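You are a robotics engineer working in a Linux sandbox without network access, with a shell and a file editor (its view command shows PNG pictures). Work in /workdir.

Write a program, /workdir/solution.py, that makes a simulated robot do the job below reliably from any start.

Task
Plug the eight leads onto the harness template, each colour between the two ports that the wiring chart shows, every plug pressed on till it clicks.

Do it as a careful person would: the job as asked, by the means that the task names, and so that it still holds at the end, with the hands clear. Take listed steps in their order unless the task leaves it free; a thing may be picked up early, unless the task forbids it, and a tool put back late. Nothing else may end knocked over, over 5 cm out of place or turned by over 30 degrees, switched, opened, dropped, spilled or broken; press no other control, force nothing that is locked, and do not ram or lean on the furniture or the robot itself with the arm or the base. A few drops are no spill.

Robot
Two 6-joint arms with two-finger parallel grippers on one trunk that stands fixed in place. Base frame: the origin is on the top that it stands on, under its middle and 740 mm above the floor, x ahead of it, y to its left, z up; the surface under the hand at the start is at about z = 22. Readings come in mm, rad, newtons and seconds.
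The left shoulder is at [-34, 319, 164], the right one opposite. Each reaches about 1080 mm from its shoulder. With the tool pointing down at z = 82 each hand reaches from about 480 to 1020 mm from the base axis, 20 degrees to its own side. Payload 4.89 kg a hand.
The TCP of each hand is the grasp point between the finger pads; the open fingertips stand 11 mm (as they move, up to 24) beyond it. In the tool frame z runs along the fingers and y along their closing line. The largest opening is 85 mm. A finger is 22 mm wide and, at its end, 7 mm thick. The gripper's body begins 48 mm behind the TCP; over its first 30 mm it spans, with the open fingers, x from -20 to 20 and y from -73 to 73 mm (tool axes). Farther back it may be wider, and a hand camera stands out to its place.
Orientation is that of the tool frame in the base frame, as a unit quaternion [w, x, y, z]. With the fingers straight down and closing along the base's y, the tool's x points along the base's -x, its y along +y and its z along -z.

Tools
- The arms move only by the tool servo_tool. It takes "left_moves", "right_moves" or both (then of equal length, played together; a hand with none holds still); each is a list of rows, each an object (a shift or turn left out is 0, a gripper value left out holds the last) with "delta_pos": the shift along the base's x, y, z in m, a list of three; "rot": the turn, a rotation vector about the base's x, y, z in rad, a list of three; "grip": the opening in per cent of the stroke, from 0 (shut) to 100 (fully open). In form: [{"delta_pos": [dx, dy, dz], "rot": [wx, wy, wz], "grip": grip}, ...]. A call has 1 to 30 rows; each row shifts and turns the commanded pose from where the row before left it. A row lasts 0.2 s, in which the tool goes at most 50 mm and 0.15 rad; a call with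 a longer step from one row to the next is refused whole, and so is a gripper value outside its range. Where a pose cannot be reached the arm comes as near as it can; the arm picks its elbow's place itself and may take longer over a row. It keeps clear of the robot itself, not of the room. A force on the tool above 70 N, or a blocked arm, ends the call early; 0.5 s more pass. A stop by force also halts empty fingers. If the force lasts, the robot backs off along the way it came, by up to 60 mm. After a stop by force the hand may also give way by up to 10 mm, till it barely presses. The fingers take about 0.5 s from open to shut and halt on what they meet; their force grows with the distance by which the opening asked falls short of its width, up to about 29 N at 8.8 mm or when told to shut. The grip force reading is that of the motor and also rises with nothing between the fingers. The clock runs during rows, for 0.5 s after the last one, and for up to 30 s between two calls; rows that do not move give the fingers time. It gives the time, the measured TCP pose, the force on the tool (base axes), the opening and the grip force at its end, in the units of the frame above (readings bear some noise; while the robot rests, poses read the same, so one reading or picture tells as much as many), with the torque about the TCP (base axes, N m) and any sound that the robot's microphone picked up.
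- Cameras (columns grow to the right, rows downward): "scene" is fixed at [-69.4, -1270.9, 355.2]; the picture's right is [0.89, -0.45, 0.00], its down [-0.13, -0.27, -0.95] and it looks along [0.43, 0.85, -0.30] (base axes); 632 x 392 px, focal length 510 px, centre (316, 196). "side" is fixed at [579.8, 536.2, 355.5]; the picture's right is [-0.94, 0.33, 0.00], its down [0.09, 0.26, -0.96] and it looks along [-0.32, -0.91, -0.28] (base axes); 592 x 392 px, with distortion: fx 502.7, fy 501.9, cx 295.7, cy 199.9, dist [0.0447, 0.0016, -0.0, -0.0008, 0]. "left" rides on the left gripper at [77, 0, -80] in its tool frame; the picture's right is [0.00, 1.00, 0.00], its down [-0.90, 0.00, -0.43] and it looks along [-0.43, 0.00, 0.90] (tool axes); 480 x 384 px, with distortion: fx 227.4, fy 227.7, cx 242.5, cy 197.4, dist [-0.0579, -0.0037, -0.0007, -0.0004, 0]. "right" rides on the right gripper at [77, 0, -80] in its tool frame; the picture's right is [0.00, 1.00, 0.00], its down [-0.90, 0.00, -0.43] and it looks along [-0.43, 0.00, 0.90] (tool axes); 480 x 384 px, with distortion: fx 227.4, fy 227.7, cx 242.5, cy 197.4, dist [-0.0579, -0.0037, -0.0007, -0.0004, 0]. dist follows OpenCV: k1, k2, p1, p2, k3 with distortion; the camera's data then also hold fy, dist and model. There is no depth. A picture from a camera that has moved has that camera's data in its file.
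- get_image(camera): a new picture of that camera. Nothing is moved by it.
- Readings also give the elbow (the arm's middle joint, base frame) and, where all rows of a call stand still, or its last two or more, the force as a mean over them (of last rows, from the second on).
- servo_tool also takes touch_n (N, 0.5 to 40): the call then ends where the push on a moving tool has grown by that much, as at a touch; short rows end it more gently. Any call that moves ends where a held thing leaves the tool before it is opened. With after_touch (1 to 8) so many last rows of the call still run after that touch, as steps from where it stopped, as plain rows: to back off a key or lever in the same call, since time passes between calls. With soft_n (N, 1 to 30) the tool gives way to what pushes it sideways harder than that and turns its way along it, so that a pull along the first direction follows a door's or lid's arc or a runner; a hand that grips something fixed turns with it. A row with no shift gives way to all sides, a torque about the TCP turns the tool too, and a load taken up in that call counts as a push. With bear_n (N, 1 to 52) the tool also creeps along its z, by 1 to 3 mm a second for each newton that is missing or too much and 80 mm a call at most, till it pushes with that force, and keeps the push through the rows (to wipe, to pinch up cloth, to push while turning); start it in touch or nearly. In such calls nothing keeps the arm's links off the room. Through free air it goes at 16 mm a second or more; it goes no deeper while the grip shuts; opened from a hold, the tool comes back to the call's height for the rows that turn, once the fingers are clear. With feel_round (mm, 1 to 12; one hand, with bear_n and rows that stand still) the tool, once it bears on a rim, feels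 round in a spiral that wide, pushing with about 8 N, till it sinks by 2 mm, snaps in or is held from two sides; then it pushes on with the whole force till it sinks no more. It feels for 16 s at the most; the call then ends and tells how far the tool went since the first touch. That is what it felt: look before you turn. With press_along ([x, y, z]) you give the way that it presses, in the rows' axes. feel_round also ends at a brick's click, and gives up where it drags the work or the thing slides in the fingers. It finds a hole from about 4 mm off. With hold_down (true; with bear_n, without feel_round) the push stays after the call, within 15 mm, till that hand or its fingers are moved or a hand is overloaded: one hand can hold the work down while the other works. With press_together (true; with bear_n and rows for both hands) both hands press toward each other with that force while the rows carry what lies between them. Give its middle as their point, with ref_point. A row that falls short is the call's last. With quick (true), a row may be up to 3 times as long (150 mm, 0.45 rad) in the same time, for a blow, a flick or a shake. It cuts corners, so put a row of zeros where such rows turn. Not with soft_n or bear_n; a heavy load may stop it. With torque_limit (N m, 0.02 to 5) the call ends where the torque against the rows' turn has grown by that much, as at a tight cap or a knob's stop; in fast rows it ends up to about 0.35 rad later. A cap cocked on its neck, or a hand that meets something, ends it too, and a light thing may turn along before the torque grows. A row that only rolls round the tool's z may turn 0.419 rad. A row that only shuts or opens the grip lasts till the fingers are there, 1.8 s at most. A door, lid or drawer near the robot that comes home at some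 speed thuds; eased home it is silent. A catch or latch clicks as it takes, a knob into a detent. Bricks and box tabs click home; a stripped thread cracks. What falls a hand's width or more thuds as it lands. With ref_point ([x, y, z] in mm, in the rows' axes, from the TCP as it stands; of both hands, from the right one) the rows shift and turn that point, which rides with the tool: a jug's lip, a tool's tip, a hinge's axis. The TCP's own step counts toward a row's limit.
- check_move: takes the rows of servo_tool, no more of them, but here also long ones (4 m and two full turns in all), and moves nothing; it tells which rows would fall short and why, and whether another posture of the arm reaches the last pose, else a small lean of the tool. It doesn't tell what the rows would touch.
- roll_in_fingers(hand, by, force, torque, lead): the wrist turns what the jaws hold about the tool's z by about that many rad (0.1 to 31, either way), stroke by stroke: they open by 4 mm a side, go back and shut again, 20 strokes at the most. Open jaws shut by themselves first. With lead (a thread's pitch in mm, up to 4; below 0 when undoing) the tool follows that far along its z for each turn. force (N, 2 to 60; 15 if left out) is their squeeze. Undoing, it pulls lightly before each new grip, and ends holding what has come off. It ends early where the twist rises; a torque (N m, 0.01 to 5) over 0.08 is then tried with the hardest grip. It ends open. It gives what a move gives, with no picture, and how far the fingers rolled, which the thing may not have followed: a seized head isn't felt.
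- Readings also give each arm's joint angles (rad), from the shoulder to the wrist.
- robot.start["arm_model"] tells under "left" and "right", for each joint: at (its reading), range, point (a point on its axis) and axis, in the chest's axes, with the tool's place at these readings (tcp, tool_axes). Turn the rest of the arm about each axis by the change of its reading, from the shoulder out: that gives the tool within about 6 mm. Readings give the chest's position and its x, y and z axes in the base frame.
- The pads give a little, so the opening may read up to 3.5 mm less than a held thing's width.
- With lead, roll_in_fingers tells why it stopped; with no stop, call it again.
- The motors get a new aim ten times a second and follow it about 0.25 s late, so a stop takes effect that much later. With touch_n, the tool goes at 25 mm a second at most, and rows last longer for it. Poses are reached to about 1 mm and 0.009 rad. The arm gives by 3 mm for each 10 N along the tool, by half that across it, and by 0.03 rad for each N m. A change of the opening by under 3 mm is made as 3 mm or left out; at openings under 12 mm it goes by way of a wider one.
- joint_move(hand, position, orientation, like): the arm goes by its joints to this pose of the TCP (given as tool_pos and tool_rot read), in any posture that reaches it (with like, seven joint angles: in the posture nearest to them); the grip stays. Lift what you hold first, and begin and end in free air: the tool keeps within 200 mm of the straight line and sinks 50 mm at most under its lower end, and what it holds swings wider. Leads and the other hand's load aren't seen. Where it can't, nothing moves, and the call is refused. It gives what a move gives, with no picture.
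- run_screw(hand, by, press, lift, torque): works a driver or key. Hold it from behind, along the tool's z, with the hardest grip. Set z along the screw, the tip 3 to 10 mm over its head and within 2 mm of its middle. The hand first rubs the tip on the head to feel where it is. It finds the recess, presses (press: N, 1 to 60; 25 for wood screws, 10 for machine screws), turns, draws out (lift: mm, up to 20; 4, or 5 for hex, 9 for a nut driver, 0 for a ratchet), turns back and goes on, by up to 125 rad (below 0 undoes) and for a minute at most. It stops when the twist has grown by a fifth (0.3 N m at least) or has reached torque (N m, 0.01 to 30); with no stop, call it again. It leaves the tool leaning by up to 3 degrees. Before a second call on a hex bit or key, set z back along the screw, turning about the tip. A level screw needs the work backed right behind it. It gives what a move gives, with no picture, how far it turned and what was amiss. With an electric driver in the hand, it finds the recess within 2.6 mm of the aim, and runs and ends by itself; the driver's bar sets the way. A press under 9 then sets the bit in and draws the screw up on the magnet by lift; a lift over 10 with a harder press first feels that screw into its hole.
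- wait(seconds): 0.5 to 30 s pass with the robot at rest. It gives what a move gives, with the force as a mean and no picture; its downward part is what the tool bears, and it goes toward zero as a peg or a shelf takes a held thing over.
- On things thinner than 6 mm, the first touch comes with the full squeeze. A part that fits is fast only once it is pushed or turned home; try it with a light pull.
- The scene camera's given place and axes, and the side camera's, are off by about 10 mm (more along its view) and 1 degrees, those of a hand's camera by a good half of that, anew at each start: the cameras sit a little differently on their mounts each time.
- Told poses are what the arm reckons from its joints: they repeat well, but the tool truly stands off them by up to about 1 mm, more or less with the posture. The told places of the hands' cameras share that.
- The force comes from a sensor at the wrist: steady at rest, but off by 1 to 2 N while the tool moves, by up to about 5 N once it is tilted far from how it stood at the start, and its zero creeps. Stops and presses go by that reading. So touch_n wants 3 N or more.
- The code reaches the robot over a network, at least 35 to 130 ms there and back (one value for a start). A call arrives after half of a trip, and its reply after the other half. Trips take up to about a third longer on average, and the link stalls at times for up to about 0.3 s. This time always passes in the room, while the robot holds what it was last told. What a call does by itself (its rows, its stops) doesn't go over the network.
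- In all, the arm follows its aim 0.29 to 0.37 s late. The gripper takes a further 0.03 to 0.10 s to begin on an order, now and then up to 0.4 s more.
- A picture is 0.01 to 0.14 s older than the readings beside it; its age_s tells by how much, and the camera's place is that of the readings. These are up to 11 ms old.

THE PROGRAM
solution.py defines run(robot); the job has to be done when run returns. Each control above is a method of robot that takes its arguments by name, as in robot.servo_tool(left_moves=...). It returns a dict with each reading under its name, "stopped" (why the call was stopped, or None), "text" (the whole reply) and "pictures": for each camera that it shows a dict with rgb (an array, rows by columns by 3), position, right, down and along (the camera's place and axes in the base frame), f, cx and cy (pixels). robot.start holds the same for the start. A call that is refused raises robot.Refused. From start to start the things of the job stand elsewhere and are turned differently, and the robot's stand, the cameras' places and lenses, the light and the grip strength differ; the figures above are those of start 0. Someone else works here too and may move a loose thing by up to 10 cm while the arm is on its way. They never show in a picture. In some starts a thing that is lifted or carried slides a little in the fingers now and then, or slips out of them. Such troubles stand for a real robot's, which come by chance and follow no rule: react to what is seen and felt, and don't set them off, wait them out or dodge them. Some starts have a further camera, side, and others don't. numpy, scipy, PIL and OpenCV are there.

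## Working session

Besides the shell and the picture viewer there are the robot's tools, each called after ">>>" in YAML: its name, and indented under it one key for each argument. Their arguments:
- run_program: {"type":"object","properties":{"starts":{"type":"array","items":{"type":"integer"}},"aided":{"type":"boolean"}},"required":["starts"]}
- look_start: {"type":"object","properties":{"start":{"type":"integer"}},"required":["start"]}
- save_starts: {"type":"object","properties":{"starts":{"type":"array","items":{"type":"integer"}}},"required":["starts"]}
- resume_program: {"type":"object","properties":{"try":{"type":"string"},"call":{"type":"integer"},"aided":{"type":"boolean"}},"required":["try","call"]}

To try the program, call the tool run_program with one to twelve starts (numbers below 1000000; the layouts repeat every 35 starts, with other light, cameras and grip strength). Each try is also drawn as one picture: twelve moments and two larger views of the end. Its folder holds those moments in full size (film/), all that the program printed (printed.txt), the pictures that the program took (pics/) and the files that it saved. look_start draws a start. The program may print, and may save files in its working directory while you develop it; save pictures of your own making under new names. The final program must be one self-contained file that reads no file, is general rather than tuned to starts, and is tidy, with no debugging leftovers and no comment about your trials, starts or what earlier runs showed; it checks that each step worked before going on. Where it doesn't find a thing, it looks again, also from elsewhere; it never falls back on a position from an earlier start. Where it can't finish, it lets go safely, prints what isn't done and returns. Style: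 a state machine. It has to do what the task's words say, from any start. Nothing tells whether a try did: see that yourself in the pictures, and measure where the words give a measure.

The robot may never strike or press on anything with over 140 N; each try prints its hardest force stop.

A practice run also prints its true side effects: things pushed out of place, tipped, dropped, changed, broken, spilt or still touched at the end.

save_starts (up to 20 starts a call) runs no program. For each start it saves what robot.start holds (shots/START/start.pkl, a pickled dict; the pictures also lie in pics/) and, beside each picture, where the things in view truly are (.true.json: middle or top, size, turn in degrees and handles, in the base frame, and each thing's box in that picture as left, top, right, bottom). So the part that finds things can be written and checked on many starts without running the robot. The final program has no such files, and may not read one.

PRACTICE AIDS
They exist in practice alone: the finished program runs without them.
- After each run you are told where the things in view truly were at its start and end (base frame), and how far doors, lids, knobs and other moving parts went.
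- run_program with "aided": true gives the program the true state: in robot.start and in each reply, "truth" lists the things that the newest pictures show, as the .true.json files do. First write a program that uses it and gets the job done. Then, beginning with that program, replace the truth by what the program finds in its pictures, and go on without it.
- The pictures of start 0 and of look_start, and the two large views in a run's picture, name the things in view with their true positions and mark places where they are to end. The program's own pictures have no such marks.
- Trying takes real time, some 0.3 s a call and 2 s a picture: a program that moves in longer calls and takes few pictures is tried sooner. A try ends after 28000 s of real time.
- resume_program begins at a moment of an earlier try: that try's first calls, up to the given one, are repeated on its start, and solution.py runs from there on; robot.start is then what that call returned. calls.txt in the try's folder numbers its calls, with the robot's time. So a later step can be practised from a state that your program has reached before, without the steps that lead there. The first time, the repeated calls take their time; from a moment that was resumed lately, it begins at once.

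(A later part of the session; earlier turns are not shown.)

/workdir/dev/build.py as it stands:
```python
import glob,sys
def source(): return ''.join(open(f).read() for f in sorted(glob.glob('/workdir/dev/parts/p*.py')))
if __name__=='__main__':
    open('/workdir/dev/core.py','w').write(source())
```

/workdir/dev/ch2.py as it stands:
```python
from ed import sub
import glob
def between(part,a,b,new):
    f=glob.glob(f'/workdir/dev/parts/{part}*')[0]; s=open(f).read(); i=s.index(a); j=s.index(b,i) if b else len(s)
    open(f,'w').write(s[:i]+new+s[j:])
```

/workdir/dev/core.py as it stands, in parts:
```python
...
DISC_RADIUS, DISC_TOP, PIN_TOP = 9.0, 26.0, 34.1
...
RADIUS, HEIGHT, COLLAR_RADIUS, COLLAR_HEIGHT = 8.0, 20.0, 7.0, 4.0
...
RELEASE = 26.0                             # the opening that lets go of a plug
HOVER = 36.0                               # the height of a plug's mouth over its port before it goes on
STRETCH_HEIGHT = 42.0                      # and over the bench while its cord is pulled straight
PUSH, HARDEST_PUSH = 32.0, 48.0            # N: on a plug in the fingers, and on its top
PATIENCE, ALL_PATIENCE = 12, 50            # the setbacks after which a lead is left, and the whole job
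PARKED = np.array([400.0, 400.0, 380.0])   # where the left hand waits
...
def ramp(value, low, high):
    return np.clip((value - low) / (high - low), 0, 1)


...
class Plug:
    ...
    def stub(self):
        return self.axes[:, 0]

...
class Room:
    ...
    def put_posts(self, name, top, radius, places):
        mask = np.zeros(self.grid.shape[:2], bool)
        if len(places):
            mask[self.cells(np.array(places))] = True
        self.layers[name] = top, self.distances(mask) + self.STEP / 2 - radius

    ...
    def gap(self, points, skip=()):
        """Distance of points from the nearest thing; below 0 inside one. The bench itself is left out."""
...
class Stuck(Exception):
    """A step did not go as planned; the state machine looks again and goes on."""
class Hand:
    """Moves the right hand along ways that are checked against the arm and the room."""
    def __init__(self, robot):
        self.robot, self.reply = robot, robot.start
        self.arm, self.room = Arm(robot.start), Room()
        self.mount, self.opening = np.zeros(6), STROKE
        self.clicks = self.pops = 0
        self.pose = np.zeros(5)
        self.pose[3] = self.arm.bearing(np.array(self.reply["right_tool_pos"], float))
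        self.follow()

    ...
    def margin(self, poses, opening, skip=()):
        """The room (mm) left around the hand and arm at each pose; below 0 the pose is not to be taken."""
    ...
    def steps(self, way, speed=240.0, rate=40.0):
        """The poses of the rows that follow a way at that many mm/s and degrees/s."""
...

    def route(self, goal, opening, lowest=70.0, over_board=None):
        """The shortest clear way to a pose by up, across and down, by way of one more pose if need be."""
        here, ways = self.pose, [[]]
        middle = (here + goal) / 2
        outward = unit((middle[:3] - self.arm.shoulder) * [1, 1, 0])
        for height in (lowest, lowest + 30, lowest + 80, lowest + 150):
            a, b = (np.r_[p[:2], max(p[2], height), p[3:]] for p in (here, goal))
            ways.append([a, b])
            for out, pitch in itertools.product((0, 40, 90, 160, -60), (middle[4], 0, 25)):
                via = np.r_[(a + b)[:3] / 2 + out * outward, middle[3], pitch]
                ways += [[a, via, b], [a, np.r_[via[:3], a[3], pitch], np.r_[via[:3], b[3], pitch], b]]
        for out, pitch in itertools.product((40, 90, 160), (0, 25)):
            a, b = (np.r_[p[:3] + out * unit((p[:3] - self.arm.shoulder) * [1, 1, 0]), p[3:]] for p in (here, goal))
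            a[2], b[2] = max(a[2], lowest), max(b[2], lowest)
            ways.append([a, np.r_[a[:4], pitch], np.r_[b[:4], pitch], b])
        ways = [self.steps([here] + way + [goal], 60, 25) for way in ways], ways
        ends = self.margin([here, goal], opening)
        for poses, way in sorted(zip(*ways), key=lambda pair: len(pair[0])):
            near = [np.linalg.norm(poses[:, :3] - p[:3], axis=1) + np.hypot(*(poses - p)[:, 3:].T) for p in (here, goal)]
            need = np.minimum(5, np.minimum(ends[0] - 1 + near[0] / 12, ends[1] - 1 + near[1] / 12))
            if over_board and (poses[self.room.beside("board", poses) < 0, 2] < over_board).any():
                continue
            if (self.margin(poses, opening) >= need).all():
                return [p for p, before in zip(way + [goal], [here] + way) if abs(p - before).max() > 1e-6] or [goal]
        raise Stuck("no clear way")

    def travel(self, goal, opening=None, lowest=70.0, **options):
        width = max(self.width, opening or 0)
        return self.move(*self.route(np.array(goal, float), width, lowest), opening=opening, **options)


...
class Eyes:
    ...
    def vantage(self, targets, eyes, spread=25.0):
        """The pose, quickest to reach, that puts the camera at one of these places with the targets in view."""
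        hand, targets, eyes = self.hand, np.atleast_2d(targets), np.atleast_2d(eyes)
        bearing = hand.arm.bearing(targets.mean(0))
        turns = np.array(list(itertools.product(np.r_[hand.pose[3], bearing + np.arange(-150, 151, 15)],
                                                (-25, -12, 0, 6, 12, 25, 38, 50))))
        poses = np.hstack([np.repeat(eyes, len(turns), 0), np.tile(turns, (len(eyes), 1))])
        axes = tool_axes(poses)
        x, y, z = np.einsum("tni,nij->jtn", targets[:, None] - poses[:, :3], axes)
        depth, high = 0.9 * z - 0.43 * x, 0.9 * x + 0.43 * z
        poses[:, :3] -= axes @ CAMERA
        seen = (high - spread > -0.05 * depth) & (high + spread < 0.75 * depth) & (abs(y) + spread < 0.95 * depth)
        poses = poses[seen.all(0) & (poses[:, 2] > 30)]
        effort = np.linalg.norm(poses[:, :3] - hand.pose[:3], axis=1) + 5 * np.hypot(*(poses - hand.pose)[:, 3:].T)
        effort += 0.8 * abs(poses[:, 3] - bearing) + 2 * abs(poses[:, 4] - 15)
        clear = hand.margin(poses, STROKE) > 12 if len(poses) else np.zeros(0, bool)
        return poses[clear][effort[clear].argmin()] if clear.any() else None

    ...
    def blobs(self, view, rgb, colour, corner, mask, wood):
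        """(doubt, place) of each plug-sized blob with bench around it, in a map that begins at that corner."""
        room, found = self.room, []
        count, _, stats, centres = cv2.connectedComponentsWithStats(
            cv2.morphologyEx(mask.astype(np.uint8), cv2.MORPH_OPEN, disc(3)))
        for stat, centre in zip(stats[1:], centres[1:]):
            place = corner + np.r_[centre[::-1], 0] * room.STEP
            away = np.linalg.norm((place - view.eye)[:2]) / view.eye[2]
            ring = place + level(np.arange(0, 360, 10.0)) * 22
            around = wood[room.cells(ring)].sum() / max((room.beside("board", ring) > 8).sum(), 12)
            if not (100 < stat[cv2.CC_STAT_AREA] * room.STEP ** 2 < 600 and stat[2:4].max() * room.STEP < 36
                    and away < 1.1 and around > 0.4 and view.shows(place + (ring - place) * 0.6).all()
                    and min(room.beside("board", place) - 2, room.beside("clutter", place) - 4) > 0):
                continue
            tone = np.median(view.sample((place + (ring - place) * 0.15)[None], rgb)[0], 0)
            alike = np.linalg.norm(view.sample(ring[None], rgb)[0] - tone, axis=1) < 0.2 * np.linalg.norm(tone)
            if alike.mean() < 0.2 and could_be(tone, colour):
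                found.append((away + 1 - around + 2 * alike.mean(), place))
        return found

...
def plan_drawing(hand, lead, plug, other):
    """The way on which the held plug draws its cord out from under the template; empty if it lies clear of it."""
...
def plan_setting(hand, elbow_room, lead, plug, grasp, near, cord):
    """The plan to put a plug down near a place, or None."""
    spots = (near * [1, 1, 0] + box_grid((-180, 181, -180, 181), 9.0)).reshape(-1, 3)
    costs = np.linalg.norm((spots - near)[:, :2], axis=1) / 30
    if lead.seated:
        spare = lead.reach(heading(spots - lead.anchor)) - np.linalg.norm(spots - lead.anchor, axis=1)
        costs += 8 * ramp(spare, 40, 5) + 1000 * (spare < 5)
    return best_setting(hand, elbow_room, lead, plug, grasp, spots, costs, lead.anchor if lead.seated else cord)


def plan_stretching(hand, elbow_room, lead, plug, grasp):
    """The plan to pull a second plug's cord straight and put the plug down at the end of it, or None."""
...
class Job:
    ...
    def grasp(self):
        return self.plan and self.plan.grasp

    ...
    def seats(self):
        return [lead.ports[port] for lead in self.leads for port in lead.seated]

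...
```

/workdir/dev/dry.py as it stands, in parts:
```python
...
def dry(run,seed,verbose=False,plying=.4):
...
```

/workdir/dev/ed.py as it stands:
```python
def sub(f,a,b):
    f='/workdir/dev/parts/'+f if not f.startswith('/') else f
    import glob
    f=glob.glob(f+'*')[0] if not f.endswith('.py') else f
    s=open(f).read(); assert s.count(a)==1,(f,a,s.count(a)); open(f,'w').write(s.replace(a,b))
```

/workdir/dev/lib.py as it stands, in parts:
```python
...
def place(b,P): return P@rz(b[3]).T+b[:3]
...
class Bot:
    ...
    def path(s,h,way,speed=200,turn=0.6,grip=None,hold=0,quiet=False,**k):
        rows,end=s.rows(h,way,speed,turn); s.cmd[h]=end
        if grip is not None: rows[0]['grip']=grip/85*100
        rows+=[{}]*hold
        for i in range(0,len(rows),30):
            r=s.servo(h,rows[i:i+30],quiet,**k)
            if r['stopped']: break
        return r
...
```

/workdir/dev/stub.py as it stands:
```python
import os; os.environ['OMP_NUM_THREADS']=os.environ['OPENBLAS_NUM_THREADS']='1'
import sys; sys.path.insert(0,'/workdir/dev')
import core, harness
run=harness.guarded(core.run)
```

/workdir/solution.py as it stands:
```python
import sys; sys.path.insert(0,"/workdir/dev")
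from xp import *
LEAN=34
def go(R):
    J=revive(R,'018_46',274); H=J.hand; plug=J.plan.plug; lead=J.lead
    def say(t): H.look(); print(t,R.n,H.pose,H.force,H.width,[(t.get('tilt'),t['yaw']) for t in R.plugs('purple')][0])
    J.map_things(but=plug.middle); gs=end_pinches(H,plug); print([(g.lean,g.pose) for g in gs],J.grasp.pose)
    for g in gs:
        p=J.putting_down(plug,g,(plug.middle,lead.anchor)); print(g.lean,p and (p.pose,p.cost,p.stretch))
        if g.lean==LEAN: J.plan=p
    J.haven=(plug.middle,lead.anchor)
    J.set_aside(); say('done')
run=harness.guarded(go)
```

```bash
cd /workdir/dev/parts; cat p7_job.py
```

```text
# ---------------------------------------------------------------- the job

class State(Enum):
    MAKE_ROOM = auto()
    FIND_TEMPLATE = auto()
    READ_CHART = auto()
    SURVEY = auto()
    CHOOSE = auto()
    LOCATE = auto()
    SEARCH = auto()
    PICK = auto()
    SET_ASIDE = auto()
    LAY_OUT = auto()
    BRING = auto()
    PLUG_IN = auto()
    PRESS = auto()
    CHECK = auto()
    RECOVER = auto()
    WITHDRAW = auto()
    REPORT = auto()
    DONE = auto()


HANDLING = (State.PICK, State.SET_ASIDE, State.LAY_OUT, State.BRING, State.PLUG_IN, State.PRESS)


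class Job:
    """The state machine: each state is the method of its name, and gives the next state."""

    def __init__(self, robot):
        self.robot, self.hand = robot, Hand(robot)
        self.eyes, self.room = Eyes(self.hand), self.hand.room
        self.leads, self.lead = [], None
        self.plan = None
        self.haven = None                 # near where the held plug may be put down, and a point of its cord
        self.resume = State.MAKE_ROOM     # where to go on after a setback
        self.failed, self.setbacks = None, 0

    @property
    def grasp(self):
        return self.plan and self.plan.grasp

    def run(self):
        state = State.MAKE_ROOM
        while state is not State.DONE:
            try:
                self.robot.note("==", state.name, self.lead and self.lead.colour)  #D
                state = getattr(self, state.name.lower())()
            except (Stuck, self.robot.Refused):
                self.robot.trouble(state.name, self.lead and self.lead.colour)  #D
                self.failed, self.setbacks = state, self.setbacks + 1
                if state is State.WITHDRAW:
                    state = State.REPORT
                else:
                    state = State.RECOVER if self.setbacks < ALL_PATIENCE + 5 else State.WITHDRAW

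    # -------------------------------------------------------- getting to know the bench

    def make_room(self):
        """Takes the left hand up and out of the right arm's way."""
        shift = (PARKED - self.hand.reply["left_tool_pos"]) / 1000
        count = int(np.linalg.norm(shift) / 0.048) + 1
        self.hand.reply = self.robot.servo_tool(left_moves=[{"delta_pos": list(shift / count)}] * count)
        if np.linalg.norm(PARKED - self.hand.reply["left_tool_pos"]) > 50:
            raise Stuck("the left hand is still in the way")
        return State.FIND_TEMPLATE

    def find_template(self):
        self.resume = State.FIND_TEMPLATE
        self.eyes.find_board()
        self.robot.keep("cal", (self.eyes.board, self.hand.mount, self.eyes.balance))  #D
        return State.READ_CHART

    def read_chart(self):
        self.eyes.find_wiring()
        self.leads = [Lead(colour, {name: on_board(self.eyes.board, [*PORTS[name], DISC_TOP - BOARD_TOP])
                                    for name in names}) for colour, names in self.eyes.wiring.items()]
        self.map_things()
        return State.SURVEY

    def survey(self):
        self.resume = State.SURVEY
        self.eyes.references = self.eyes.board_views()
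        self.robot.keep("board", ("empty", self.robot.pics(len(self.eyes.stations))))  #D
        self.eyes.survey()
        e = self.eyes; self.robot.keep("survey", (e.bench.copy(), e.bare.copy(), dict(e.loose), self.room.layers["clutter"][1] < 0, e.chart))  #D
        self.resume = State.CHOOSE
        return State.CHOOSE

    def seats(self):
        return [lead.ports[port] for lead in self.leads for port in lead.seated]

    def map_things(self, but=None):
        """Puts the pins and the plugs into the room's maps, but for the plug at that place."""
        self.room.put_posts("pins", PIN_TOP, 3, [lead.ports[p] for lead in self.leads for p in lead.free_ports])
        self.room.put_posts("seated", DISC_TOP + HEIGHT, RADIUS, self.seats())
        self.room.put_posts("loose", HEIGHT, RADIUS + 2, [p for places in self.eyes.loose.values() for p in places
                                                          if but is None or np.linalg.norm((p - but)[:2]) > 9])

    # -------------------------------------------------------- what to take next

    def choose(self):
        """Goes on with a lead that is half done, else takes one that lies on top and can keep off the free pins."""
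        if self.hand.pops:
            return State.CHECK
        options = []
        for lead in self.leads:
            if not lead.free_ports or lead.setbacks >= PATIENCE:
                continue
            pins = [other.ports[p] for other in self.leads if other is not lead for p in other.free_ports]
            elbow_room = self.eyes.elbow_room(lead.colour)
            for lead.side in [lead.side] if lead.seated else [1, -1]:
                clear = np.linalg.norm(lead.bow(lead.side)[:, None] - np.array(pins + [UP * 1000]), axis=-1).min()
                rest = min(resting_spots(self.hand, elbow_room, lead, p, lead.stub_wish(p))[0][0] for p in lead.free_ports)
                cost = 12 * ramp(clear, 42, 0) + rest + 40 * lead.buried + 3 * lead.setbacks + 70 * lead.lost
                options.append((cost - 100 * len(lead.seated) - 20 * bool(lead.moves), lead.side, lead))
        if not options or self.setbacks >= ALL_PATIENCE:
            return State.WITHDRAW
        _, side, self.lead = min(options, key=lambda option: option[0])
        self.lead.side = side
        self.robot.note("options", *[f"{o[2].colour}{o[1]:+d}:{o[0]:.1f}" for o in sorted(options, key=lambda o: o[0])[:6]])  #D
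        return State.LOCATE

    def locate(self):
        """Looks where the lead's loose plugs were last seen, and on the template if one is missing there."""
        lead, eyes = self.lead, self.eyes
        known = [p for p in eyes.loose[lead.colour] if lead.reaches(p)]
        view = eyes.glance(known[:2]) if known else None
        places = [p for p in eyes.loose[lead.colour] if lead.reaches(p)]
        if view and len(places) > 1 and not (lead.seated or lead.buried or lead.moves):
            whole = eyes.wholeness(view, lead.colour)
            self.robot.note("whole", whole)  #D
            if whole < 0.55:
                lead.buried = 1.0 - whole
                return State.CHOOSE
        if len(places) < len(lead.free_ports) and (lead.seated or lead.setbacks) and self.plan_for_stray(0.6):
            return State.PICK
        return State.PICK if self.plan_for(places) else State.SEARCH

    def search(self):
        """Looks for the lead all over the bench and the template, and follows up mere hints of its colour."""
        lead, eyes = self.lead, self.eyes
        centre, reach = (lead.anchor, lead.length + 25) if lead.seated else (eyes.board[:3], 700)
        self.map_things()
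        if lead.seated and not lead.lost and self.plan_for(eyes.hunches(lead.colour, centre, reach)):
            return State.PICK
        eyes.survey()
        self.map_things()
        places = [p for p in eyes.loose[lead.colour] if lead.reaches(p)]
        if self.plan_for(places + eyes.hunches(lead.colour, centre, reach)):
            return State.PICK
        if len(eyes.loose[lead.colour]) < len(lead.free_ports) and self.plan_for_stray(0.45 if lead.lost < 2 else 0.3):
            return State.PICK
        lead.lost += 1
        lead.setbacks += lead.lost - 1
        raise Stuck("no plug of that colour can be got at")

    def haven_for(self, plug):
        cord = self.eyes.cord_toward(self.lead.colour, plug.middle)
        return plug.middle, plug.middle + 55 * level(heading(plug.stub)) if cord is None else cord

    def putting_down(self, plug, grasp, haven):
        """The best plan to put a plug down, if possible at the end of its straightened cord, or None."""
        facts = self.hand, self.eyes.elbow_room(self.lead.colour), self.lead, plug, grasp
        plans = [plan_setting(*facts, *haven), plan_stretching(*facts) if self.lead.seated else None]
        for plan in filter(None, plans):
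            plan.cost += 8 * (len(self.lead.seated) and not plan.stretch)
        return min(filter(None, plans), key=lambda plan: plan.cost, default=None)

    def plans_for(self, plug):
        """The ways to seat a plug or, failing that, to set it aside so that it can be taken better."""
        hand, lead, elbow_room = self.hand, self.lead, self.eyes.elbow_room(self.lead.colour)
        self.map_things(but=plug.middle)
        grasps = lead.warily(across_grasps(hand, plug))
        plans = [plan_seating(hand, lead, plug, [g for g in grasps if g.firm], port) for port in lead.free_ports]
        plans = [plan for plan in plans if plan and (lead.seated or plan_lay_out(hand, elbow_room, lead, plan))]
        if not plans or plug.tilt > 60:
            pinches = lead.warily(end_pinches(hand, plug)) if 50 < plug.tilt < 120 else []
            haven, penalty = self.haven_for(plug), 4 if plans else 50
            for grasp in pinches + grasps[:2] + lead.warily(loose_grasps(hand, plug))[:2]:
                plan = self.putting_down(plug, grasp, haven)
                if plan:
                    plan.cost += penalty + 15 * (not grasp.cover)
                    plans.append(plan)
        for plan in plans:
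            plan.cost += 200 * lead.shuns(plug.middle)
        return plans

    def plan_for(self, places):
        """Looks closely at plugs on the bench and plans for the handiest; tells whether there is one."""
        lead, eyes, plans = self.lead, self.eyes, []
        self.map_things()
        for place in sorted(places[:2], key=lambda p: 100 * lead.shuns(p) - min(self.room.gap(p[None], ("loose",))[0], 60)) + places[2:]:
            plug = eyes.examine(lead.colour, place)
            self.robot.exam(lead.colour, place, plug)  #D
            eyes.loose[lead.colour] = [p for p in eyes.loose[lead.colour] if p is not place]
            if plug:
                eyes.loose[lead.colour].append(plug.middle)
                plans += self.plans_for(plug)
                if any(plan.port and plan.grasp.cost < 2.5 and plan.cost < 50 for plan in plans):
                    break
        if plans:
            self.plan = min(plans, key=lambda plan: plan.cost)
            self.haven = self.haven_for(self.plan.plug)
            self.map_things(but=self.plan.plug.middle)
            self.robot.plan(self)  #D
        return bool(plans)

    def plan_for_stray(self, least):
        """Plans to take a plug of the lead off the template; tells whether there is one that likely."""
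        hand, lead, eyes = self.hand, self.lead, self.eyes
        likelihood, place = eyes.stray(lead.colour, self.seats())
        self.robot.note("stray", lead.colour, likelihood, place)  #D
        if likelihood < least:
            return False
        self.map_things()
        plug, elbow_room = Plug(place, np.eye(3)), eyes.elbow_room(lead.colour)
        floor = max(place[2] - 16, BOARD_TOP + 3 * (self.room.beside("pins", place) < 28))
        port = next(iter(lead.seated), min(lead.ports, key=lambda name: np.linalg.norm(lead.ports[name] - place)))
        _, near = resting_spots(hand, elbow_room, lead, port, lead.stub_wish(port))[0]
        if not lead.seated and eyes.loose[lead.colour]:
            near = 0.6 * eyes.loose[lead.colour][0] + 0.4 * place
        for grasp in lead.warily(loose_grasps(hand, plug, floor))[:5]:
            plan = plan_setting(hand, elbow_room, lead, plug, grasp, near, place)
            if plan:
                self.plan, self.haven = plan, (near, place)
                self.robot.plan(self)  #D
                return True
        return False

    # -------------------------------------------------------- carrying a plug

    def check_hold(self):
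        if self.hand.width < RADIUS:
            raise Stuck("the fingers are empty")

    def pull(self, *way, force=7):
        """Carries the plug gently along a way on which its cord may catch."""
        if self.hand.move(*way, touch_n=force):
            raise Stuck("the cord is caught")
        self.check_hold()

    def swing(self, goal):
        """Carries the second plug to a pose, on a way with more slack each time its cord gets taut."""
        hand, lead = self.hand, self.lead
        for _ in range(3):
            if not hand.move(*plan_swing(hand, lead, self.grasp, goal), touch_n=7):
                return self.check_hold()
            lead.kinked = min(lead.kinked + 15, 60)
            hand.move(shifted(hand.pose, 15 * unit(lead.anchor + 60 * UP - hand.pose[:3])), speed=40, rest=1)
        raise Stuck("the cord is caught")

    def let_go(self, opening):
        self.hand.grip(opening)
        self.hand.move(shifted(self.hand.pose, 32 * UP), speed=60)

    def mouth(self):
        tip, axes = self.hand.measured()
        return tip + axes @ self.grasp.mouth

    def pick(self):
        hand, grasp, lead, middle = self.hand, self.grasp, self.lead, self.plan.plug.middle
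        on_template = middle[2] > BOARD_TOP
        lead.lost = 0
        hand.travel(shifted(grasp.pose, 35 * UP), opening=grasp.opening, lowest=60, rest=2)
        if hand.move(grasp.pose, speed=25, touch_n=6):
            if hand.pose[2] > grasp.pose[2] + (2.5 if grasp.cover else 6):
                raise Stuck("the fingers met something on their way down")
            hand.move(shifted(hand.pose, (0.5 if grasp.cover else 3) * UP))
        hand.shut(gently=on_template)
        for _ in range(2):
            if grasp.lean and hand.width > 2 * RADIUS + 1.5:
                hand.grip(grasp.opening)
                hand.move(shifted(hand.pose, -1.5 * level(hand.pose[3])))
                hand.shut(gently=False)
        self.robot.snap("gripped", self)  #D
        self.check_hold()
        if grasp.cover and abs(hand.width - 2 * RADIUS) > 1.5:
            hand.grip(grasp.opening)
            raise Stuck("the plug lay askew in the fingers")
        self.eyes.loose[lead.colour] = [p for p in self.eyes.loose[lead.colour] if p is not middle]
        start, tight = hand.pose, 20 - self.room.beside("board", middle)
        if tight > 0 and not on_template:
            ways = level(np.arange(0, 360, 15.0))
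            start = shifted(start, ways[self.room.beside("board", middle + 30 * ways).argmax()] * tight + 2 * UP)
            self.pull(start)
        if on_template:
            self.pull(shifted(start, 14 * UP), force=28)
        inward = unit((self.haven[1] - start[:3]) * [1, 1, 0]) * (tight < 0)
        self.pull(shifted(start, 15 * UP), shifted(start, 40 * UP + 6 * inward))
        if not self.plan.port:
            return State.SET_ASIDE
        return State.BRING if lead.seated else State.LAY_OUT

    def stretch(self, pose):
        """Pulls the kinks out of the cord above that pose; gives the pose at which to put the plug down then."""
        hand, lead = self.hand, self.lead
        out = level(heading(pose[:3] + tool_axes(pose) @ self.grasp.mouth - lead.anchor))
        poses = np.array([shifted(pose, by * out) for by in np.arange(-24, 45, 2.0)])
        raised = poses + [0, 0, STRETCH_HEIGHT, 0, 0]
        self.swing(raised[0])
        hand.move(raised[0], rest=2)
        if hand.move(raised[np.argmax(np.r_[hand.margin(raised[1:], RELEASE) < 2, True])], speed=8, touch_n=3):
            lead.kinked = 0.0
        self.check_hold()
        too_far = (poses - hand.pose)[:, :3] @ out + EASE
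        room = np.minimum(*(hand.margin(poses + np.r_[by * level(pose[3]) + UP, 0, 0], RELEASE) for by in (0, self.grasp.tipping)))
        self.robot.note("stretched", (hand.pose - pose)[:3] @ out - EASE)  #D
        return poses[np.argmin(abs(too_far) + 100 * (room < 2) + 200 * (too_far > EASE - 4))]

    def tip_upright(self):
        """Presses the leaning plug's rim on the bench and drags its top till it stands."""
        count = int(self.grasp.tipping / 1.5) + 1
        step = level(self.hand.pose[3]) * self.grasp.tipping / count / 1000
        self.hand.send([{}] * 3 + [{"delta_pos": list(step)}] * count, bear_n=9, press_along=[0, 0, -1])

    def set_aside(self):
        """Puts the held plug down on the bench, upright if the hold allows, where it can be taken better."""
        hand, lead, plan = self.hand, self.lead, self.plan
        if plan.port:
            plan = self.putting_down(plan.plug, plan.grasp, self.haven)
        if plan is None:
            raise Stuck("there is no place to put the plug down")
        self.robot.note("setting", plan.pose, plan.stretch, "lean", plan.grasp.lean, "from", self.haven)  #D
        pose = plan.pose
        if plan.stretch:
            pose = self.stretch(pose)
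            hand.move(shifted(pose, STRETCH_HEIGHT * UP), shifted(pose, 10 * UP), speed=40, rest=2)
        elif lead.seated:
            self.swing(shifted(pose, 20 * UP))
        else:
            height = max(hand.pose[2], 45)
            self.pull(*hand.route(shifted(pose, 20 * UP), RELEASE, height, over_board=height - 20))
        hand.move(shifted(pose, -1.5 * UP), speed=12, touch_n=3)
        self.robot.note("set at", hand.pose[2] - pose[2])  #D
        if plan.grasp.lean:
            self.tip_upright()
        self.robot.snap("set", self)  #D
        place = self.mouth() * [1, 1, 0] + UP * BODY_MIDDLE
        self.eyes.loose[lead.colour].insert(0, place)
        if self.failed in (State.PICK, State.LAY_OUT) and not lead.seated:
            lead.shunned = place
        self.let_go(max(hand.width + 6, RELEASE))
        lead.moves += 1
        lead.setbacks += lead.moves > 3
        self.failed = None
        return State.CHOOSE

    def lay_out(self):
        """Lifts the whole lead, drags its other plug upright on the bench and brings the held one over its pin."""
        hand, plan, lead = self.hand, self.plan, self.lead
        high, down, *way = plan.way
        other = (self.eyes.loose[lead.colour] or [self.haven[1]])[0]
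        drawing = plan_drawing(hand, lead, plan.plug, other) if self.eyes.loose[lead.colour] else []
        self.robot.note("layout", len(plan.way), drawing[-1:])  #D
        if drawing:
            self.pull(*drawing)
            self.haven = self.mouth(), other
            self.robot.snap("drawn", self)  #D
        peeled = np.r_[other[:2] + OVERHANG * unit((hand.pose[:3] - other)[:2]), high[2], hand.pose[3], plan.grasp.pitch]
        midway = (hand.pose + peeled) / 2 + 0.3 * (peeled - hand.pose) * [-0.6, -0.6, 0, 0, 0]
        if hand.margin(hand.steps([hand.pose, midway, peeled], 100)[2:], RELEASE).min() > 2:
            self.pull(midway, peeled)
        else:
            self.pull(hand.route(high, RELEASE, high[2], over_board=high[2] - 40)[0])
        self.eyes.lifted(lead.colour)
        for each in self.leads:
            each.buried = 0.0
        self.eyes.loose[lead.colour] = [plan.spot + UP * BODY_MIDDLE]
        self.haven = 0.65 * plan.spot + 0.35 * lead.ports[plan.port], plan.spot
        hand.travel(high, lowest=high[2], speed=130, rest=4)
        self.check_hold()
        hand.move(down, speed=50, rest=4)
        self.pull(*way[:-2])
        hand.move(*way[-2:], speed=50, rest=2)
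        return State.PLUG_IN

    def bring(self):
        """Swings the second plug over to its pin."""
        hover = self.grasp.over(self.lead.ports[self.plan.port] + UP * HOVER, self.plan.yaw)
        self.swing(hover)
        self.hand.move(hover, rest=2)
        return State.PLUG_IN

    # -------------------------------------------------------- seating a plug

    def feel(self, reach, aim):
        """Feels round for the pin and pushes; tells whether the plug sank or was held, and that near the aim."""
        ended = self.hand.send([{}] * 3, bear_n=PUSH, feel_round=reach, press_along=[0, 0, -1]) or ""
        self.robot.note("felt", (self.mouth() - self.lead.ports[self.plan.port]) @ spin(self.plan.yaw), self.hand.clicks)  #D
        self.check_hold()
        return "sank" in ended and np.linalg.norm((self.mouth() - aim)[:2]) < 4

    def plug_in(self):
        """Feels the plug onto its pin and pushes; lets go of it once it has clicked or the pin holds it."""
        hand, grasp, plan = self.hand, self.grasp, self.plan
        aim = self.lead.ports[plan.port] + UP * (PIN_TOP - DISC_TOP + 4)
        self.robot.snap("hover", self)  #D
        hand.clicks = 0
        for reach in (4, 4, 7):
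            self.check_hold()
            hand.move(grasp.over(aim, plan.yaw), speed=25, touch_n=5)
            if all(hand.clicks or self.feel(wide, aim) for wide in (reach, 4)) or hand.clicks:
                self.let_go(RELEASE)
                return State.PRESS
            self.robot.snap("missed", self)  #D
            off = self.mouth() - aim
            if off[2] < -8:
                aim = aim - 3.5 * unit(off * [1, 1, 0])
            hand.move(shifted(hand.pose, UP * (6 - off[2])), speed=25, rest=1)
        raise Stuck("the plug does not find its pin")

    def touch_top(self, port, turn=0):
        """Brings the shut fingers down on the plug at a port; gives how far it stands proud, or None without one."""
        hand, top = self.hand, port + UP * HEIGHT
        options = np.array([(*top, yaw, pitch) for pitch in (0, 15, -15, 25, -25, 35, -35, 45)
                            for yaw in np.r_[hand.pose[3], hand.arm.bearing(top) + np.arange(-160, 161, 20)]])
        options[:, :3] += tool_axes(options)[:, :, 0] * FINGER_HALF_WIDTH * np.sign(options[:, 4:])
        room = np.minimum(hand.margin(options + [0, 0, 4, 0, 0], 0), hand.margin(options + [0, 0, 20, 0, 0], 0))
        costs = abs(options[:, 4]) + abs(abs(options[:, 3] - hand.pose[3]) - turn) / 15 + 1000 * (room < 3)
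        pose = options[np.argmin(costs + 100 * ramp(hand.leeway(options, HARDEST_PUSH), 4, -12))]
        hand.travel(shifted(pose, 15 * UP), opening=0, rest=2)
        return hand.pose[2] - pose[2] if hand.move(shifted(pose, -3 * UP), speed=12, touch_n=5) else None

    def push_home(self, proud):
        """Presses on the touched plug harder and harder, and rocks it on the way, till it clicks or is down."""
        hand, lowest = self.hand, self.hand.measured()[0][2] - proud - 2
        steps = [-2 * UP] * 5 + [3 * level(a) for a in (0.0, 180.0, 180.0, 0.0, 90.0, 270.0, 270.0, 90.0)] + [-1.5 * UP] * 6
        with contextlib.suppress(Stuck):
            for step in steps:
                if hand.clicks or hand.force[2] > HARDEST_PUSH or hand.measured()[0][2] < lowest:
                    break
                hand.move(shifted(hand.pose, step), speed=10)
        self.robot.note("pressed", hand.force, hand.measured()[0], hand.clicks)  #D

    def back_off(self):
        self.hand.move(np.r_[self.hand.pose[:2], DISC_TOP + HEIGHT + 35, self.hand.pose[3:]], speed=60, rest=1)

    def press(self):
        """Presses on the plug's top with the shut fingers, unless it has clicked already."""
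        hand, plan, lead = self.hand, self.plan, self.lead
        for turn in (0, 90):
            if hand.clicks:
                break
            proud = self.touch_top(lead.ports[plan.port], turn)
            self.robot.note("top", proud)  #D
            on_pin = proud is not None and 0.8 < proud < 8.5
            if on_pin:
                self.push_home(proud)
            self.back_off()
            if not on_pin:
                break
        if not hand.clicks:
            raise Stuck("the plug did not click")
        lead.seated[plan.port] = plan.yaw + self.grasp.stub
        lead.moves, lead.shunned, self.failed = 0, None, None
        self.robot.note("seated", lead.colour, plan.port)  #D
        if not lead.free_ports:
            self.eyes.lifted(lead.colour)
        self.map_things()
        return State.CHOOSE

    def check(self):
        """After a plug was heard to come off, feels which ones still sit and presses home those that stand proud."""
        hand = self.hand
        for lead, port in [(lead, port) for lead in self.leads for port in lead.seated]:
            hand.clicks, proud = 0, self.touch_top(lead.ports[port])
            self.robot.note("checked", lead.colour, port, proud)  #D
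            if proud is not None and proud > 1.8:
                self.push_home(proud)
            self.back_off()
            if proud is None or proud > 3.5 and not hand.clicks:
                del lead.seated[port]
                lead.setbacks += 1
        hand.pops = 0
        self.map_things()
        return State.CHOOSE

    # -------------------------------------------------------- when something goes wrong, and at the end

    def free_hand(self):
        """Lowers what the hand holds as far as it can, lets go and rises."""
        hand = self.hand
        if hand.opening == 0 and hand.width > RADIUS:
            poses = hand.pose - np.outer(np.arange(0, hand.pose[2], 4.0), [0, 0, 1, 0, 0])
            poses = poses[:np.argmax(np.r_[hand.margin(poses, RELEASE) < 6, True])]
            if len(poses):
                hand.move(poses[-1], touch_n=4)
        hand.grip(max(RELEASE, hand.width + 8))
        hand.move(shifted(hand.pose, UP * max(100 - hand.pose[2], 10)), speed=60, rest=1)

    def recover(self):
        """Puts a plug that is still held down on the bench, else frees the hand and has things looked at again."""
        hand, lead, handled = self.hand, self.lead, self.failed in HANDLING
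        self.robot.snap("trouble", self)  #D
        hand.follow()
        if lead:
            lead.setbacks += 1
        if handled:
            lead.failures.append(self.grasp.pose)
            if hand.opening == 0 and hand.width > RADIUS and self.failed is not State.SET_ASIDE:
                return State.SET_ASIDE
            if self.room.beside("board", hand.pose) > 5:
                self.eyes.loose[lead.colour].insert(0, hand.pose[:3] * [1, 1, 0] + UP * BODY_MIDDLE)
        self.free_hand()
        self.failed = None
        return self.resume

    def withdraw(self):
        self.free_hand()
        if self.leads:
            self.hand.travel(np.r_[self.eyes.board[:3] + [20, 0, 170], 0, 15], opening=STROKE, lowest=120, rest=1)
            self.eyes.board_views(); self.robot.keep("board", ("end", self.robot.pics(len(self.eyes.stations))))  #D
        return State.REPORT

    def report(self):
        missing = [f"the {lead.colour} plug at {port}" for lead in self.leads for port in lead.free_ports]
        if not self.leads:
            print("Not done: no lead is plugged on, as the template or the chart could not be read.")
        else:
            print(f"Not done: {', '.join(missing)}." if missing else "All eight leads are plugged on.")
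        return State.DONE


def run(robot):
    Job(robot).run()
```

```bash
cd /workdir/dev; cat > /tmp/e1.py <<'EOF'
from ch2 import *
sub('p7','''        other = (self.eyes.loose[lead.colour] or [self.haven[1]])[0]
        drawing = plan_drawing(hand, lead, plan.plug, other) if self.eyes.loose[lead.colour] else []
''','''        others = [p for p in self.eyes.loose[lead.colour] if np.linalg.norm(p - plan.plug.middle) < lead.length + 20]
        other = (others or [self.haven[1]])[0]
        drawing = plan_drawing(hand, lead, plan.plug, other) if others else []
''')
sub('p5','''                    and min(room.beside("board", place) - 2, room.beside("clutter", place) - 4) > 0):''',
'''                    and min(room.beside("board", place) - 2, room.beside("clutter", place) - 4) > 0
                    and room.gap(place[None], skip=room.layers)[0] > 2):''')
sub('p4','''            if over_board and (poses[self.room.beside("board", poses) < 0, 2] < over_board).any():
                continue
''','''            sloping = np.min([p[2] - 10 + 2 * np.linalg.norm((poses - p)[:, :2], axis=1) for p in (here, goal)], 0)
            beside = self.room.beside("board", poses) if "board" in self.room.layers else np.inf
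            if (poses[:, 2] < np.maximum(np.minimum(sloping, self.arches) * (beside < 45), over_board * (beside < 0))).any():
                continue
''')
sub('p4','def route(self, goal, opening, lowest=70.0, over_board=None):','def route(self, goal, opening, lowest=70.0, over_board=0.0):')
sub('p4','''        self.clicks = self.pops = 0
''','''        self.clicks = self.pops = 0
        self.arches = 0.0   # how high the cords of seated plugs may stand over the template
''')
sub('p7','''        self.room.put_posts("seated", DISC_TOP + HEIGHT, RADIUS, self.seats())
''','''        self.room.put_posts("seated", DISC_TOP + HEIGHT, RADIUS, self.seats())
        self.hand.arches = ARCHES * bool(self.seats())
''')
sub('p1','''STRETCH_HEIGHT = 42.0 ''','''ARCHES = 88.0                              # the height at which the fingers pass over the cords on the template
STRETCH_HEIGHT = 42.0 ''')
sub('p1','''HOVER = 36.0                               # the height of a plug's mouth over its port before it goes on
ARCHES = 88.0                              # the height at which the fingers pass over the cords on the template
STRETCH_HEIGHT = 42.0                      # and over the bench while its cord is pulled straight
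''','''HOVER = 36.0                               # the height of a plug's mouth over its port before it goes on
STRETCH_HEIGHT = 42.0                      # and over the bench while its cord is pulled straight
ARCHES = 88.0                              # the height at which the fingers pass over the cords on the template
''')
sub('p5','''        poses = poses[seen.all(0) & (poses[:, 2] > 30)]
''','''        lowest = np.where(self.room.beside("board", poses) < 45, max(hand.arches - 13, 30), 30)
        poses = poses[seen.all(0) & (poses[:, 2] > lowest)]
''')
sub('p6','''    costs = np.linalg.norm((spots - near)[:, :2], axis=1) / 30
''','''    costs = np.linalg.norm((spots - near)[:, :2], axis=1) / 30
    costs += 10 * ramp(np.linalg.norm((spots - plug.middle)[:, :2], axis=1), 60, 25) * (not grasp.cover)
''')
sub('p7','''        plans = [plan_setting(*facts, *haven), plan_stretching(*facts) if self.lead.seated else None]
        for plan in filter(None, plans):
            plan.cost += 8 * (len(self.lead.seated) and not plan.stretch)
''','''        pullable = bool(self.lead.seated) and (grasp.cover > 0 or plug.tilt < 120 and plug.stub[2] < 0.75)
        plans = [plan_setting(*facts, *haven), plan_stretching(*facts) if pullable else None]
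        for plan in filter(None, plans):
            plan.cost += 8 * (pullable and not plan.stretch)
''')
sub('p1','PATIENCE, ALL_PATIENCE = 12, 50 ','PATIENCE, ALL_PATIENCE = 16, 60 ')
EOF
PYTHONPATH=. python /tmp/e1.py && python build.py && cat dry.py | head -80; cat st1.py
```

```text
from t12 import *
import sys,time,collections,traceback
WIRING=dict(red=('battery','preamp 9v'),black=('jack','preamp out'),orange=('preamp in','volume out'),purple=('tone','volume t'),green=('switch out','volume in'),blue=('bridge','switch b'),yellow=('middle','switch m'),white=('neck','switch n'))
class Fake:
    class Refused(Exception): pass
    def __init__(s,start,verbose):
        s.start=start; s.p=np.array(start['right_tool_pos'],float); w,x,y,z=start['right_tool_rot']; s.R=Rotation.from_quat([x,y,z,w]); s.op=85; s.t=0; s.v=verbose; s.lines=[]; s.pressing=False
    def servo_tool(s,right_moves=(),**k):
        for r in right_moves:
            d=np.array(r.get('delta_pos',[0,0,0]))*1000; w=np.array(r.get('rot',[0,0,0])); assert np.linalg.norm(d)<=50 and np.linalg.norm(w)<=.15
            s.p+=d; s.R=Rotation.from_rotvec(w)*s.R; s.t+=max(.2,np.linalg.norm(d)/25*('touch_n' in k))
            if 'grip' in r: s.op=r['grip']*.85 or (16 if 'rot' not in r else 0)
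        st=None; tx=''; s.t+=.6
        if 'feel_round' in k: s.p[2]-=8; st='it sank'; tx='heard: snap'; s.t+=7
        x,y,z,w=s.R.as_quat()
        return {'right_tool_pos':s.p.copy(),'right_tool_rot':[w,x,y,z],'right_opening':s.op,'right_contact_force':[0,0,0],'right_grasp_force':30,'stopped':st,'text':tx}
    def note(s,*a,**k):
        t=' '.join(str(round(float(x),1)) if isinstance(x,(float,np.floating)) else str(x) for x in a); s.lines.append(t)
        if s.v or a[0]=='!!': print(t)
    def keep(s,*a): pass
    snap=keep; exam=keep
    def trouble(s,*a): s.note('!!',*a,sys.exc_info()[1])
    def pics(s,n): return []
    def plan(s,j): s.note('plan',j.plan.plug.middle,j.plan.plug.tilt,j.grasp.pose,j.grasp.cover,j.grasp.pitch,round(j.plan.cost,1),*((j.plan.port,round(j.plan.yaw),j.plan.spot) if j.plan.port else (j.plan.pose,)))
def setup(run,verbose=False):
    s=int(run.split('start')[1]); H,E,L,P=world(s,'../runs/'+run)
    sv=[e for e in L if e[0]=='survey'][0]; ns=[n for n in P.order if n<=sv[1]][-7:]
    R=Fake(H.robot.start,verbose); H.robot=R
    it=iter(ns); lf=E.look_from; E.look_from=lambda *a,**k: View(P[next(it)],H.mount); E.bench[:]=False; E.loose={c:[] for c in COLOURS}; del H.room.layers['clutter']; E.survey()
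    E.look_from=lambda pose,lowest=70.: H.travel(pose,opening=STROKE,lowest=lowest,rest=1)
    J=Job(R); J.hand,J.eyes,J.room=H,E,H.room
    E.stray=lambda *a:(0,None); E.wiring=WIRING; E.find_wiring=lambda:None; E.survey=lambda:None
    J.make_room=lambda:State.READ_CHART
    return J,H,E,R
def dry(run,seed,verbose=False,plying=.4):
    rng=np.random.default_rng(seed); J,H,E,R=setup(run,verbose)
    E.scan=lambda v:None
    def examine(colour,place):
        import core; keep=core.fit_plug; core.fit_plug=lambda *a:None
        try: Eyes.examine(E,colour,place)
        finally: core.fit_plug=keep
        l=J.lead; h=heading(l.anchor-place)+rng.normal()*30 if l.seated else rng.uniform(0,360)
        if rng.random()>(plying if not l.moves or J.grasp.cover else 1): return Plug(place*[1,1,0]+12*UP,plug_axes(level(h),UP))
        if l.moves and not J.grasp.cover: return Plug(place*[1,1,0]+8*UP,spin(J.set_yaw-J.grasp.pose[3])@J.plan.plug.axes)
        a=level(h+rng.choice([-90,90])); r=np.radians(rng.choice([-20,10,40,80]))
        return Plug(place*[1,1,0]+8*UP,plug_axes(level(h)*np.cos(r)+UP*np.sin(r),a))
    E.examine=examine; sa=J.set_aside
    def set_aside():
        r=sa(); J.set_yaw=H.pose[3]; return r
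    J.set_aside=set_aside
    t=time.time(); J.run(); c=collections.Counter(l.split()[1] for l in R.lines if l.startswith('=='))
    print(run,seed,'cpu',round(time.time()-t),'sim',round(R.t),'aside',c['SET_ASIDE'],[l.split()[2][:3] for l in R.lines if l.startswith('== LAY')],[l.split()[-9:] and l for l in R.lines if l.startswith('plan') and ' 0.0 0 ' in l][:0],collections.Counter(l.split('] ')[2].split()[0]+'/'+l.split('] ')[2].split()[1] for l in R.lines if l.startswith('plan') and l.split('] ')[1].startswith('90')))
if __name__=='__main__':
    for s in sys.argv[2:]: dry('013_start'+s,int(sys.argv[1]),len(sys.argv)==3)
import re,sys,glob,collections
run=sys.argv[1]; only=sys.argv[2:]
for f in sorted(glob.glob(f'../runs/{run}_start*/trace.txt')):
    if only and f.split('start')[1].split('/')[0] not in only: continue
    groups=[]; cur=None; n=0; bad=False
    for l in open(f):
        if l[0]!='#':
            if l.split() and l.split()[0].isdigit(): n=int(l.split()[0])
            if groups and 'passed its limit' in l: groups[-1].append('!!!FORCE'+re.search(r'limit at (\d+)',l)[1]+f'@{n}')
            if groups and 'pop' in l: groups[-1].append(f'!POP@{n}')
            continue
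        l=l[2:].strip(); w=l.split()
        if w[0]=='==' and w[1]=='LOCATE' and w[2]!=cur: cur=w[2]; groups.append([f'{cur}@{n}'])
        if not groups:
            if w[0]=='!!': print(l)
            continue
        out=groups[-1]
        if w[0]=='exam':
            m=re.search(r' t(\d+) top(\S+) stub(\S+)/(\S+) m(\S+)',l)
            out.append('-' if not m else 'S' if int(m[1])<25 else 'H' if int(m[1])>150 else f'L{m[4]}' if 65<int(m[1])<115 else f'T{m[1]}')
        elif w[0]=='plan': out.append('[%s%s]'%(re.search(r'beta (\S+)',l)[1].split('.')[0],'' if 'port' in l else 'x' if 'op 36' in l else 'a'))
        elif w[0]=='layout': out.append('LAY' if w[1:3]==['1','6'] else 'LAY(%s,%s)'%(w[1],w[2]))
        elif w[0]=='seated': out.append('OK')
        elif w[0]=='stray': out.append('y'+w[2])
        elif w[0]=='!!': out.append('!'+w[1][:4]+':'+w[-1][:7]+f'@{n}')
    print('==',f.split('/')[2],n)
    for g in groups:
        if any(x[0]=='!' for x in g) or len(g)>13: print('  ',' '.join(g[:60]))
```

```bash
cd /workdir/dev; timeout 500 python dry.py 1 2 12 2>&1 | tail -20; cp stub.py ../solution.py
```

```text
!! LOCATE yellow no clear way
All eight leads are plugged on.
013_start2 1 cpu 22 sim 1162 aside 6 ['red', 'whi', 'bla', 'ora', 'pur', 'gre', 'blu', 'yel'] [] Counter({'4.0/66.0': 4, '4.0/58.0': 1, '4.0/50.0': 1})
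All eight leads are plugged on.
013_start12 1 cpu 26 sim 1182 aside 6 ['red', 'whi', 'bla', 'ora', 'pur', 'yel', 'gre', 'blu'] [] Counter({'4.0/66.0': 4, '4.0/58.0': 2})
```

```bash
cd /workdir/dev; cat > /tmp/d1.py <<'EOF'
import sys; sys.path.insert(0,'.')
import dry, core, numpy as np
old=core.Hand.route
def route(s,goal,*a,**k):
    try: return old(s,goal,*a,**k)
    except core.Stuck:
        print('NOWAY',s.pose,goal,a,k, s.room.beside('board',s.pose), s.room.beside('board',goal)); 
        ar=s.arches; s.arches=0
        try: print('without arches',old(s,goal,*a,**k))
        except core.Stuck: print('also without')
        s.arches=ar
        raise
core.Hand.route=route
dry.dry('013_start2',1)
EOF
python /tmp/d1.py
```

```text
NOWAY [ 268.7 -371.7   70.6  137.3  -15. ] [ 247.6 -734.6   88.2   63.8    6. ] (85.0, 100) {} -0.75 165.75
without arches [array([ 307.7, -362.7,  100. ,  137.3,  -15. ]), array([ 307.7, -362.7,  100. ,  137.3,    0. ]), array([ 268.1, -769. ,  100. ,   63.8,    0. ]), array([ 268.1, -769. ,  100. ,   63.8,    6. ]), array([ 247.6, -734.6,   88.2,   63.8,    6. ])]
!! LOCATE yellow no clear way
All eight leads are plugged on.
013_start2 1 cpu 24 sim 1162 aside 6 ['red', 'whi', 'bla', 'ora', 'pur', 'gre', 'blu', 'yel'] [] Counter({'4.0/66.0': 4, '4.0/58.0': 1, '4.0/50.0': 1})
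```

```bash
cd /workdir/dev; cat > /tmp/e1.py <<'EOF'
from ch2 import *
between('p4','''        ways = [self.steps([here] + way + [goal], 60, 25) for way in ways], ways''','''    def travel(''','''        ways = [(self.steps([here] + way + [goal], 60, 25), way) for way in ways]
        ends = self.margin([here, goal], opening)
        for poses, way in sorted(ways, key=lambda pair: len(pair[0]) + 5 * self.among_cords(pair[0])):
            near = [np.linalg.norm(poses[:, :3] - p[:3], axis=1) + np.hypot(*(poses - p)[:, 3:].T) for p in (here, goal)]
            need = np.minimum(5, np.minimum(ends[0] - 1 + near[0] / 12, ends[1] - 1 + near[1] / 12))
            if over_board and (poses[self.room.beside("board", poses) < 0, 2] < over_board).any():
                continue
            if (self.margin(poses, opening) >= need).all():
                return [p for p, before in zip(way + [goal], [here] + way) if abs(p - before).max() > 1e-6] or [goal]
        raise Stuck("no clear way")

    def among_cords(self, poses):
        """How deep a way goes among the cords on the template, but for where it begins and ends."""
        if not self.arches:
            return 0.0
        ends = np.min([p[2] - 10 + 2 * np.linalg.norm((poses - p)[:, :2], axis=1) for p in (self.pose, poses[-1])], 0)
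        return max(((np.minimum(ends, self.arches) - poses[:, 2]) * (self.room.beside("board", poses) < 45)).max(), 0)

''')
EOF
PYTHONPATH=. python /tmp/e1.py && python build.py && timeout 500 python dry.py 1 2 17 2>&1 | tail -20; cat ../solution.py
```

```text
All eight leads are plugged on.
013_start2 1 cpu 26 sim 1171 aside 6 ['red', 'whi', 'bla', 'ora', 'pur', 'yel', 'gre', 'blu'] [] Counter({'4.0/58.0': 3, '4.0/66.0': 3})
All eight leads are plugged on.
013_start17 1 cpu 29 sim 1173 aside 6 ['red', 'whi', 'yel', 'bla', 'ora', 'pur', 'gre', 'blu'] [] Counter({'4.0/58.0': 3, '4.0/50.0': 2, '4.0/66.0': 1})
import os; os.environ['OMP_NUM_THREADS']=os.environ['OPENBLAS_NUM_THREADS']='1'
import sys; sys.path.insert(0,'/workdir/dev')
import core, harness
run=harness.guarded(core.run)
```

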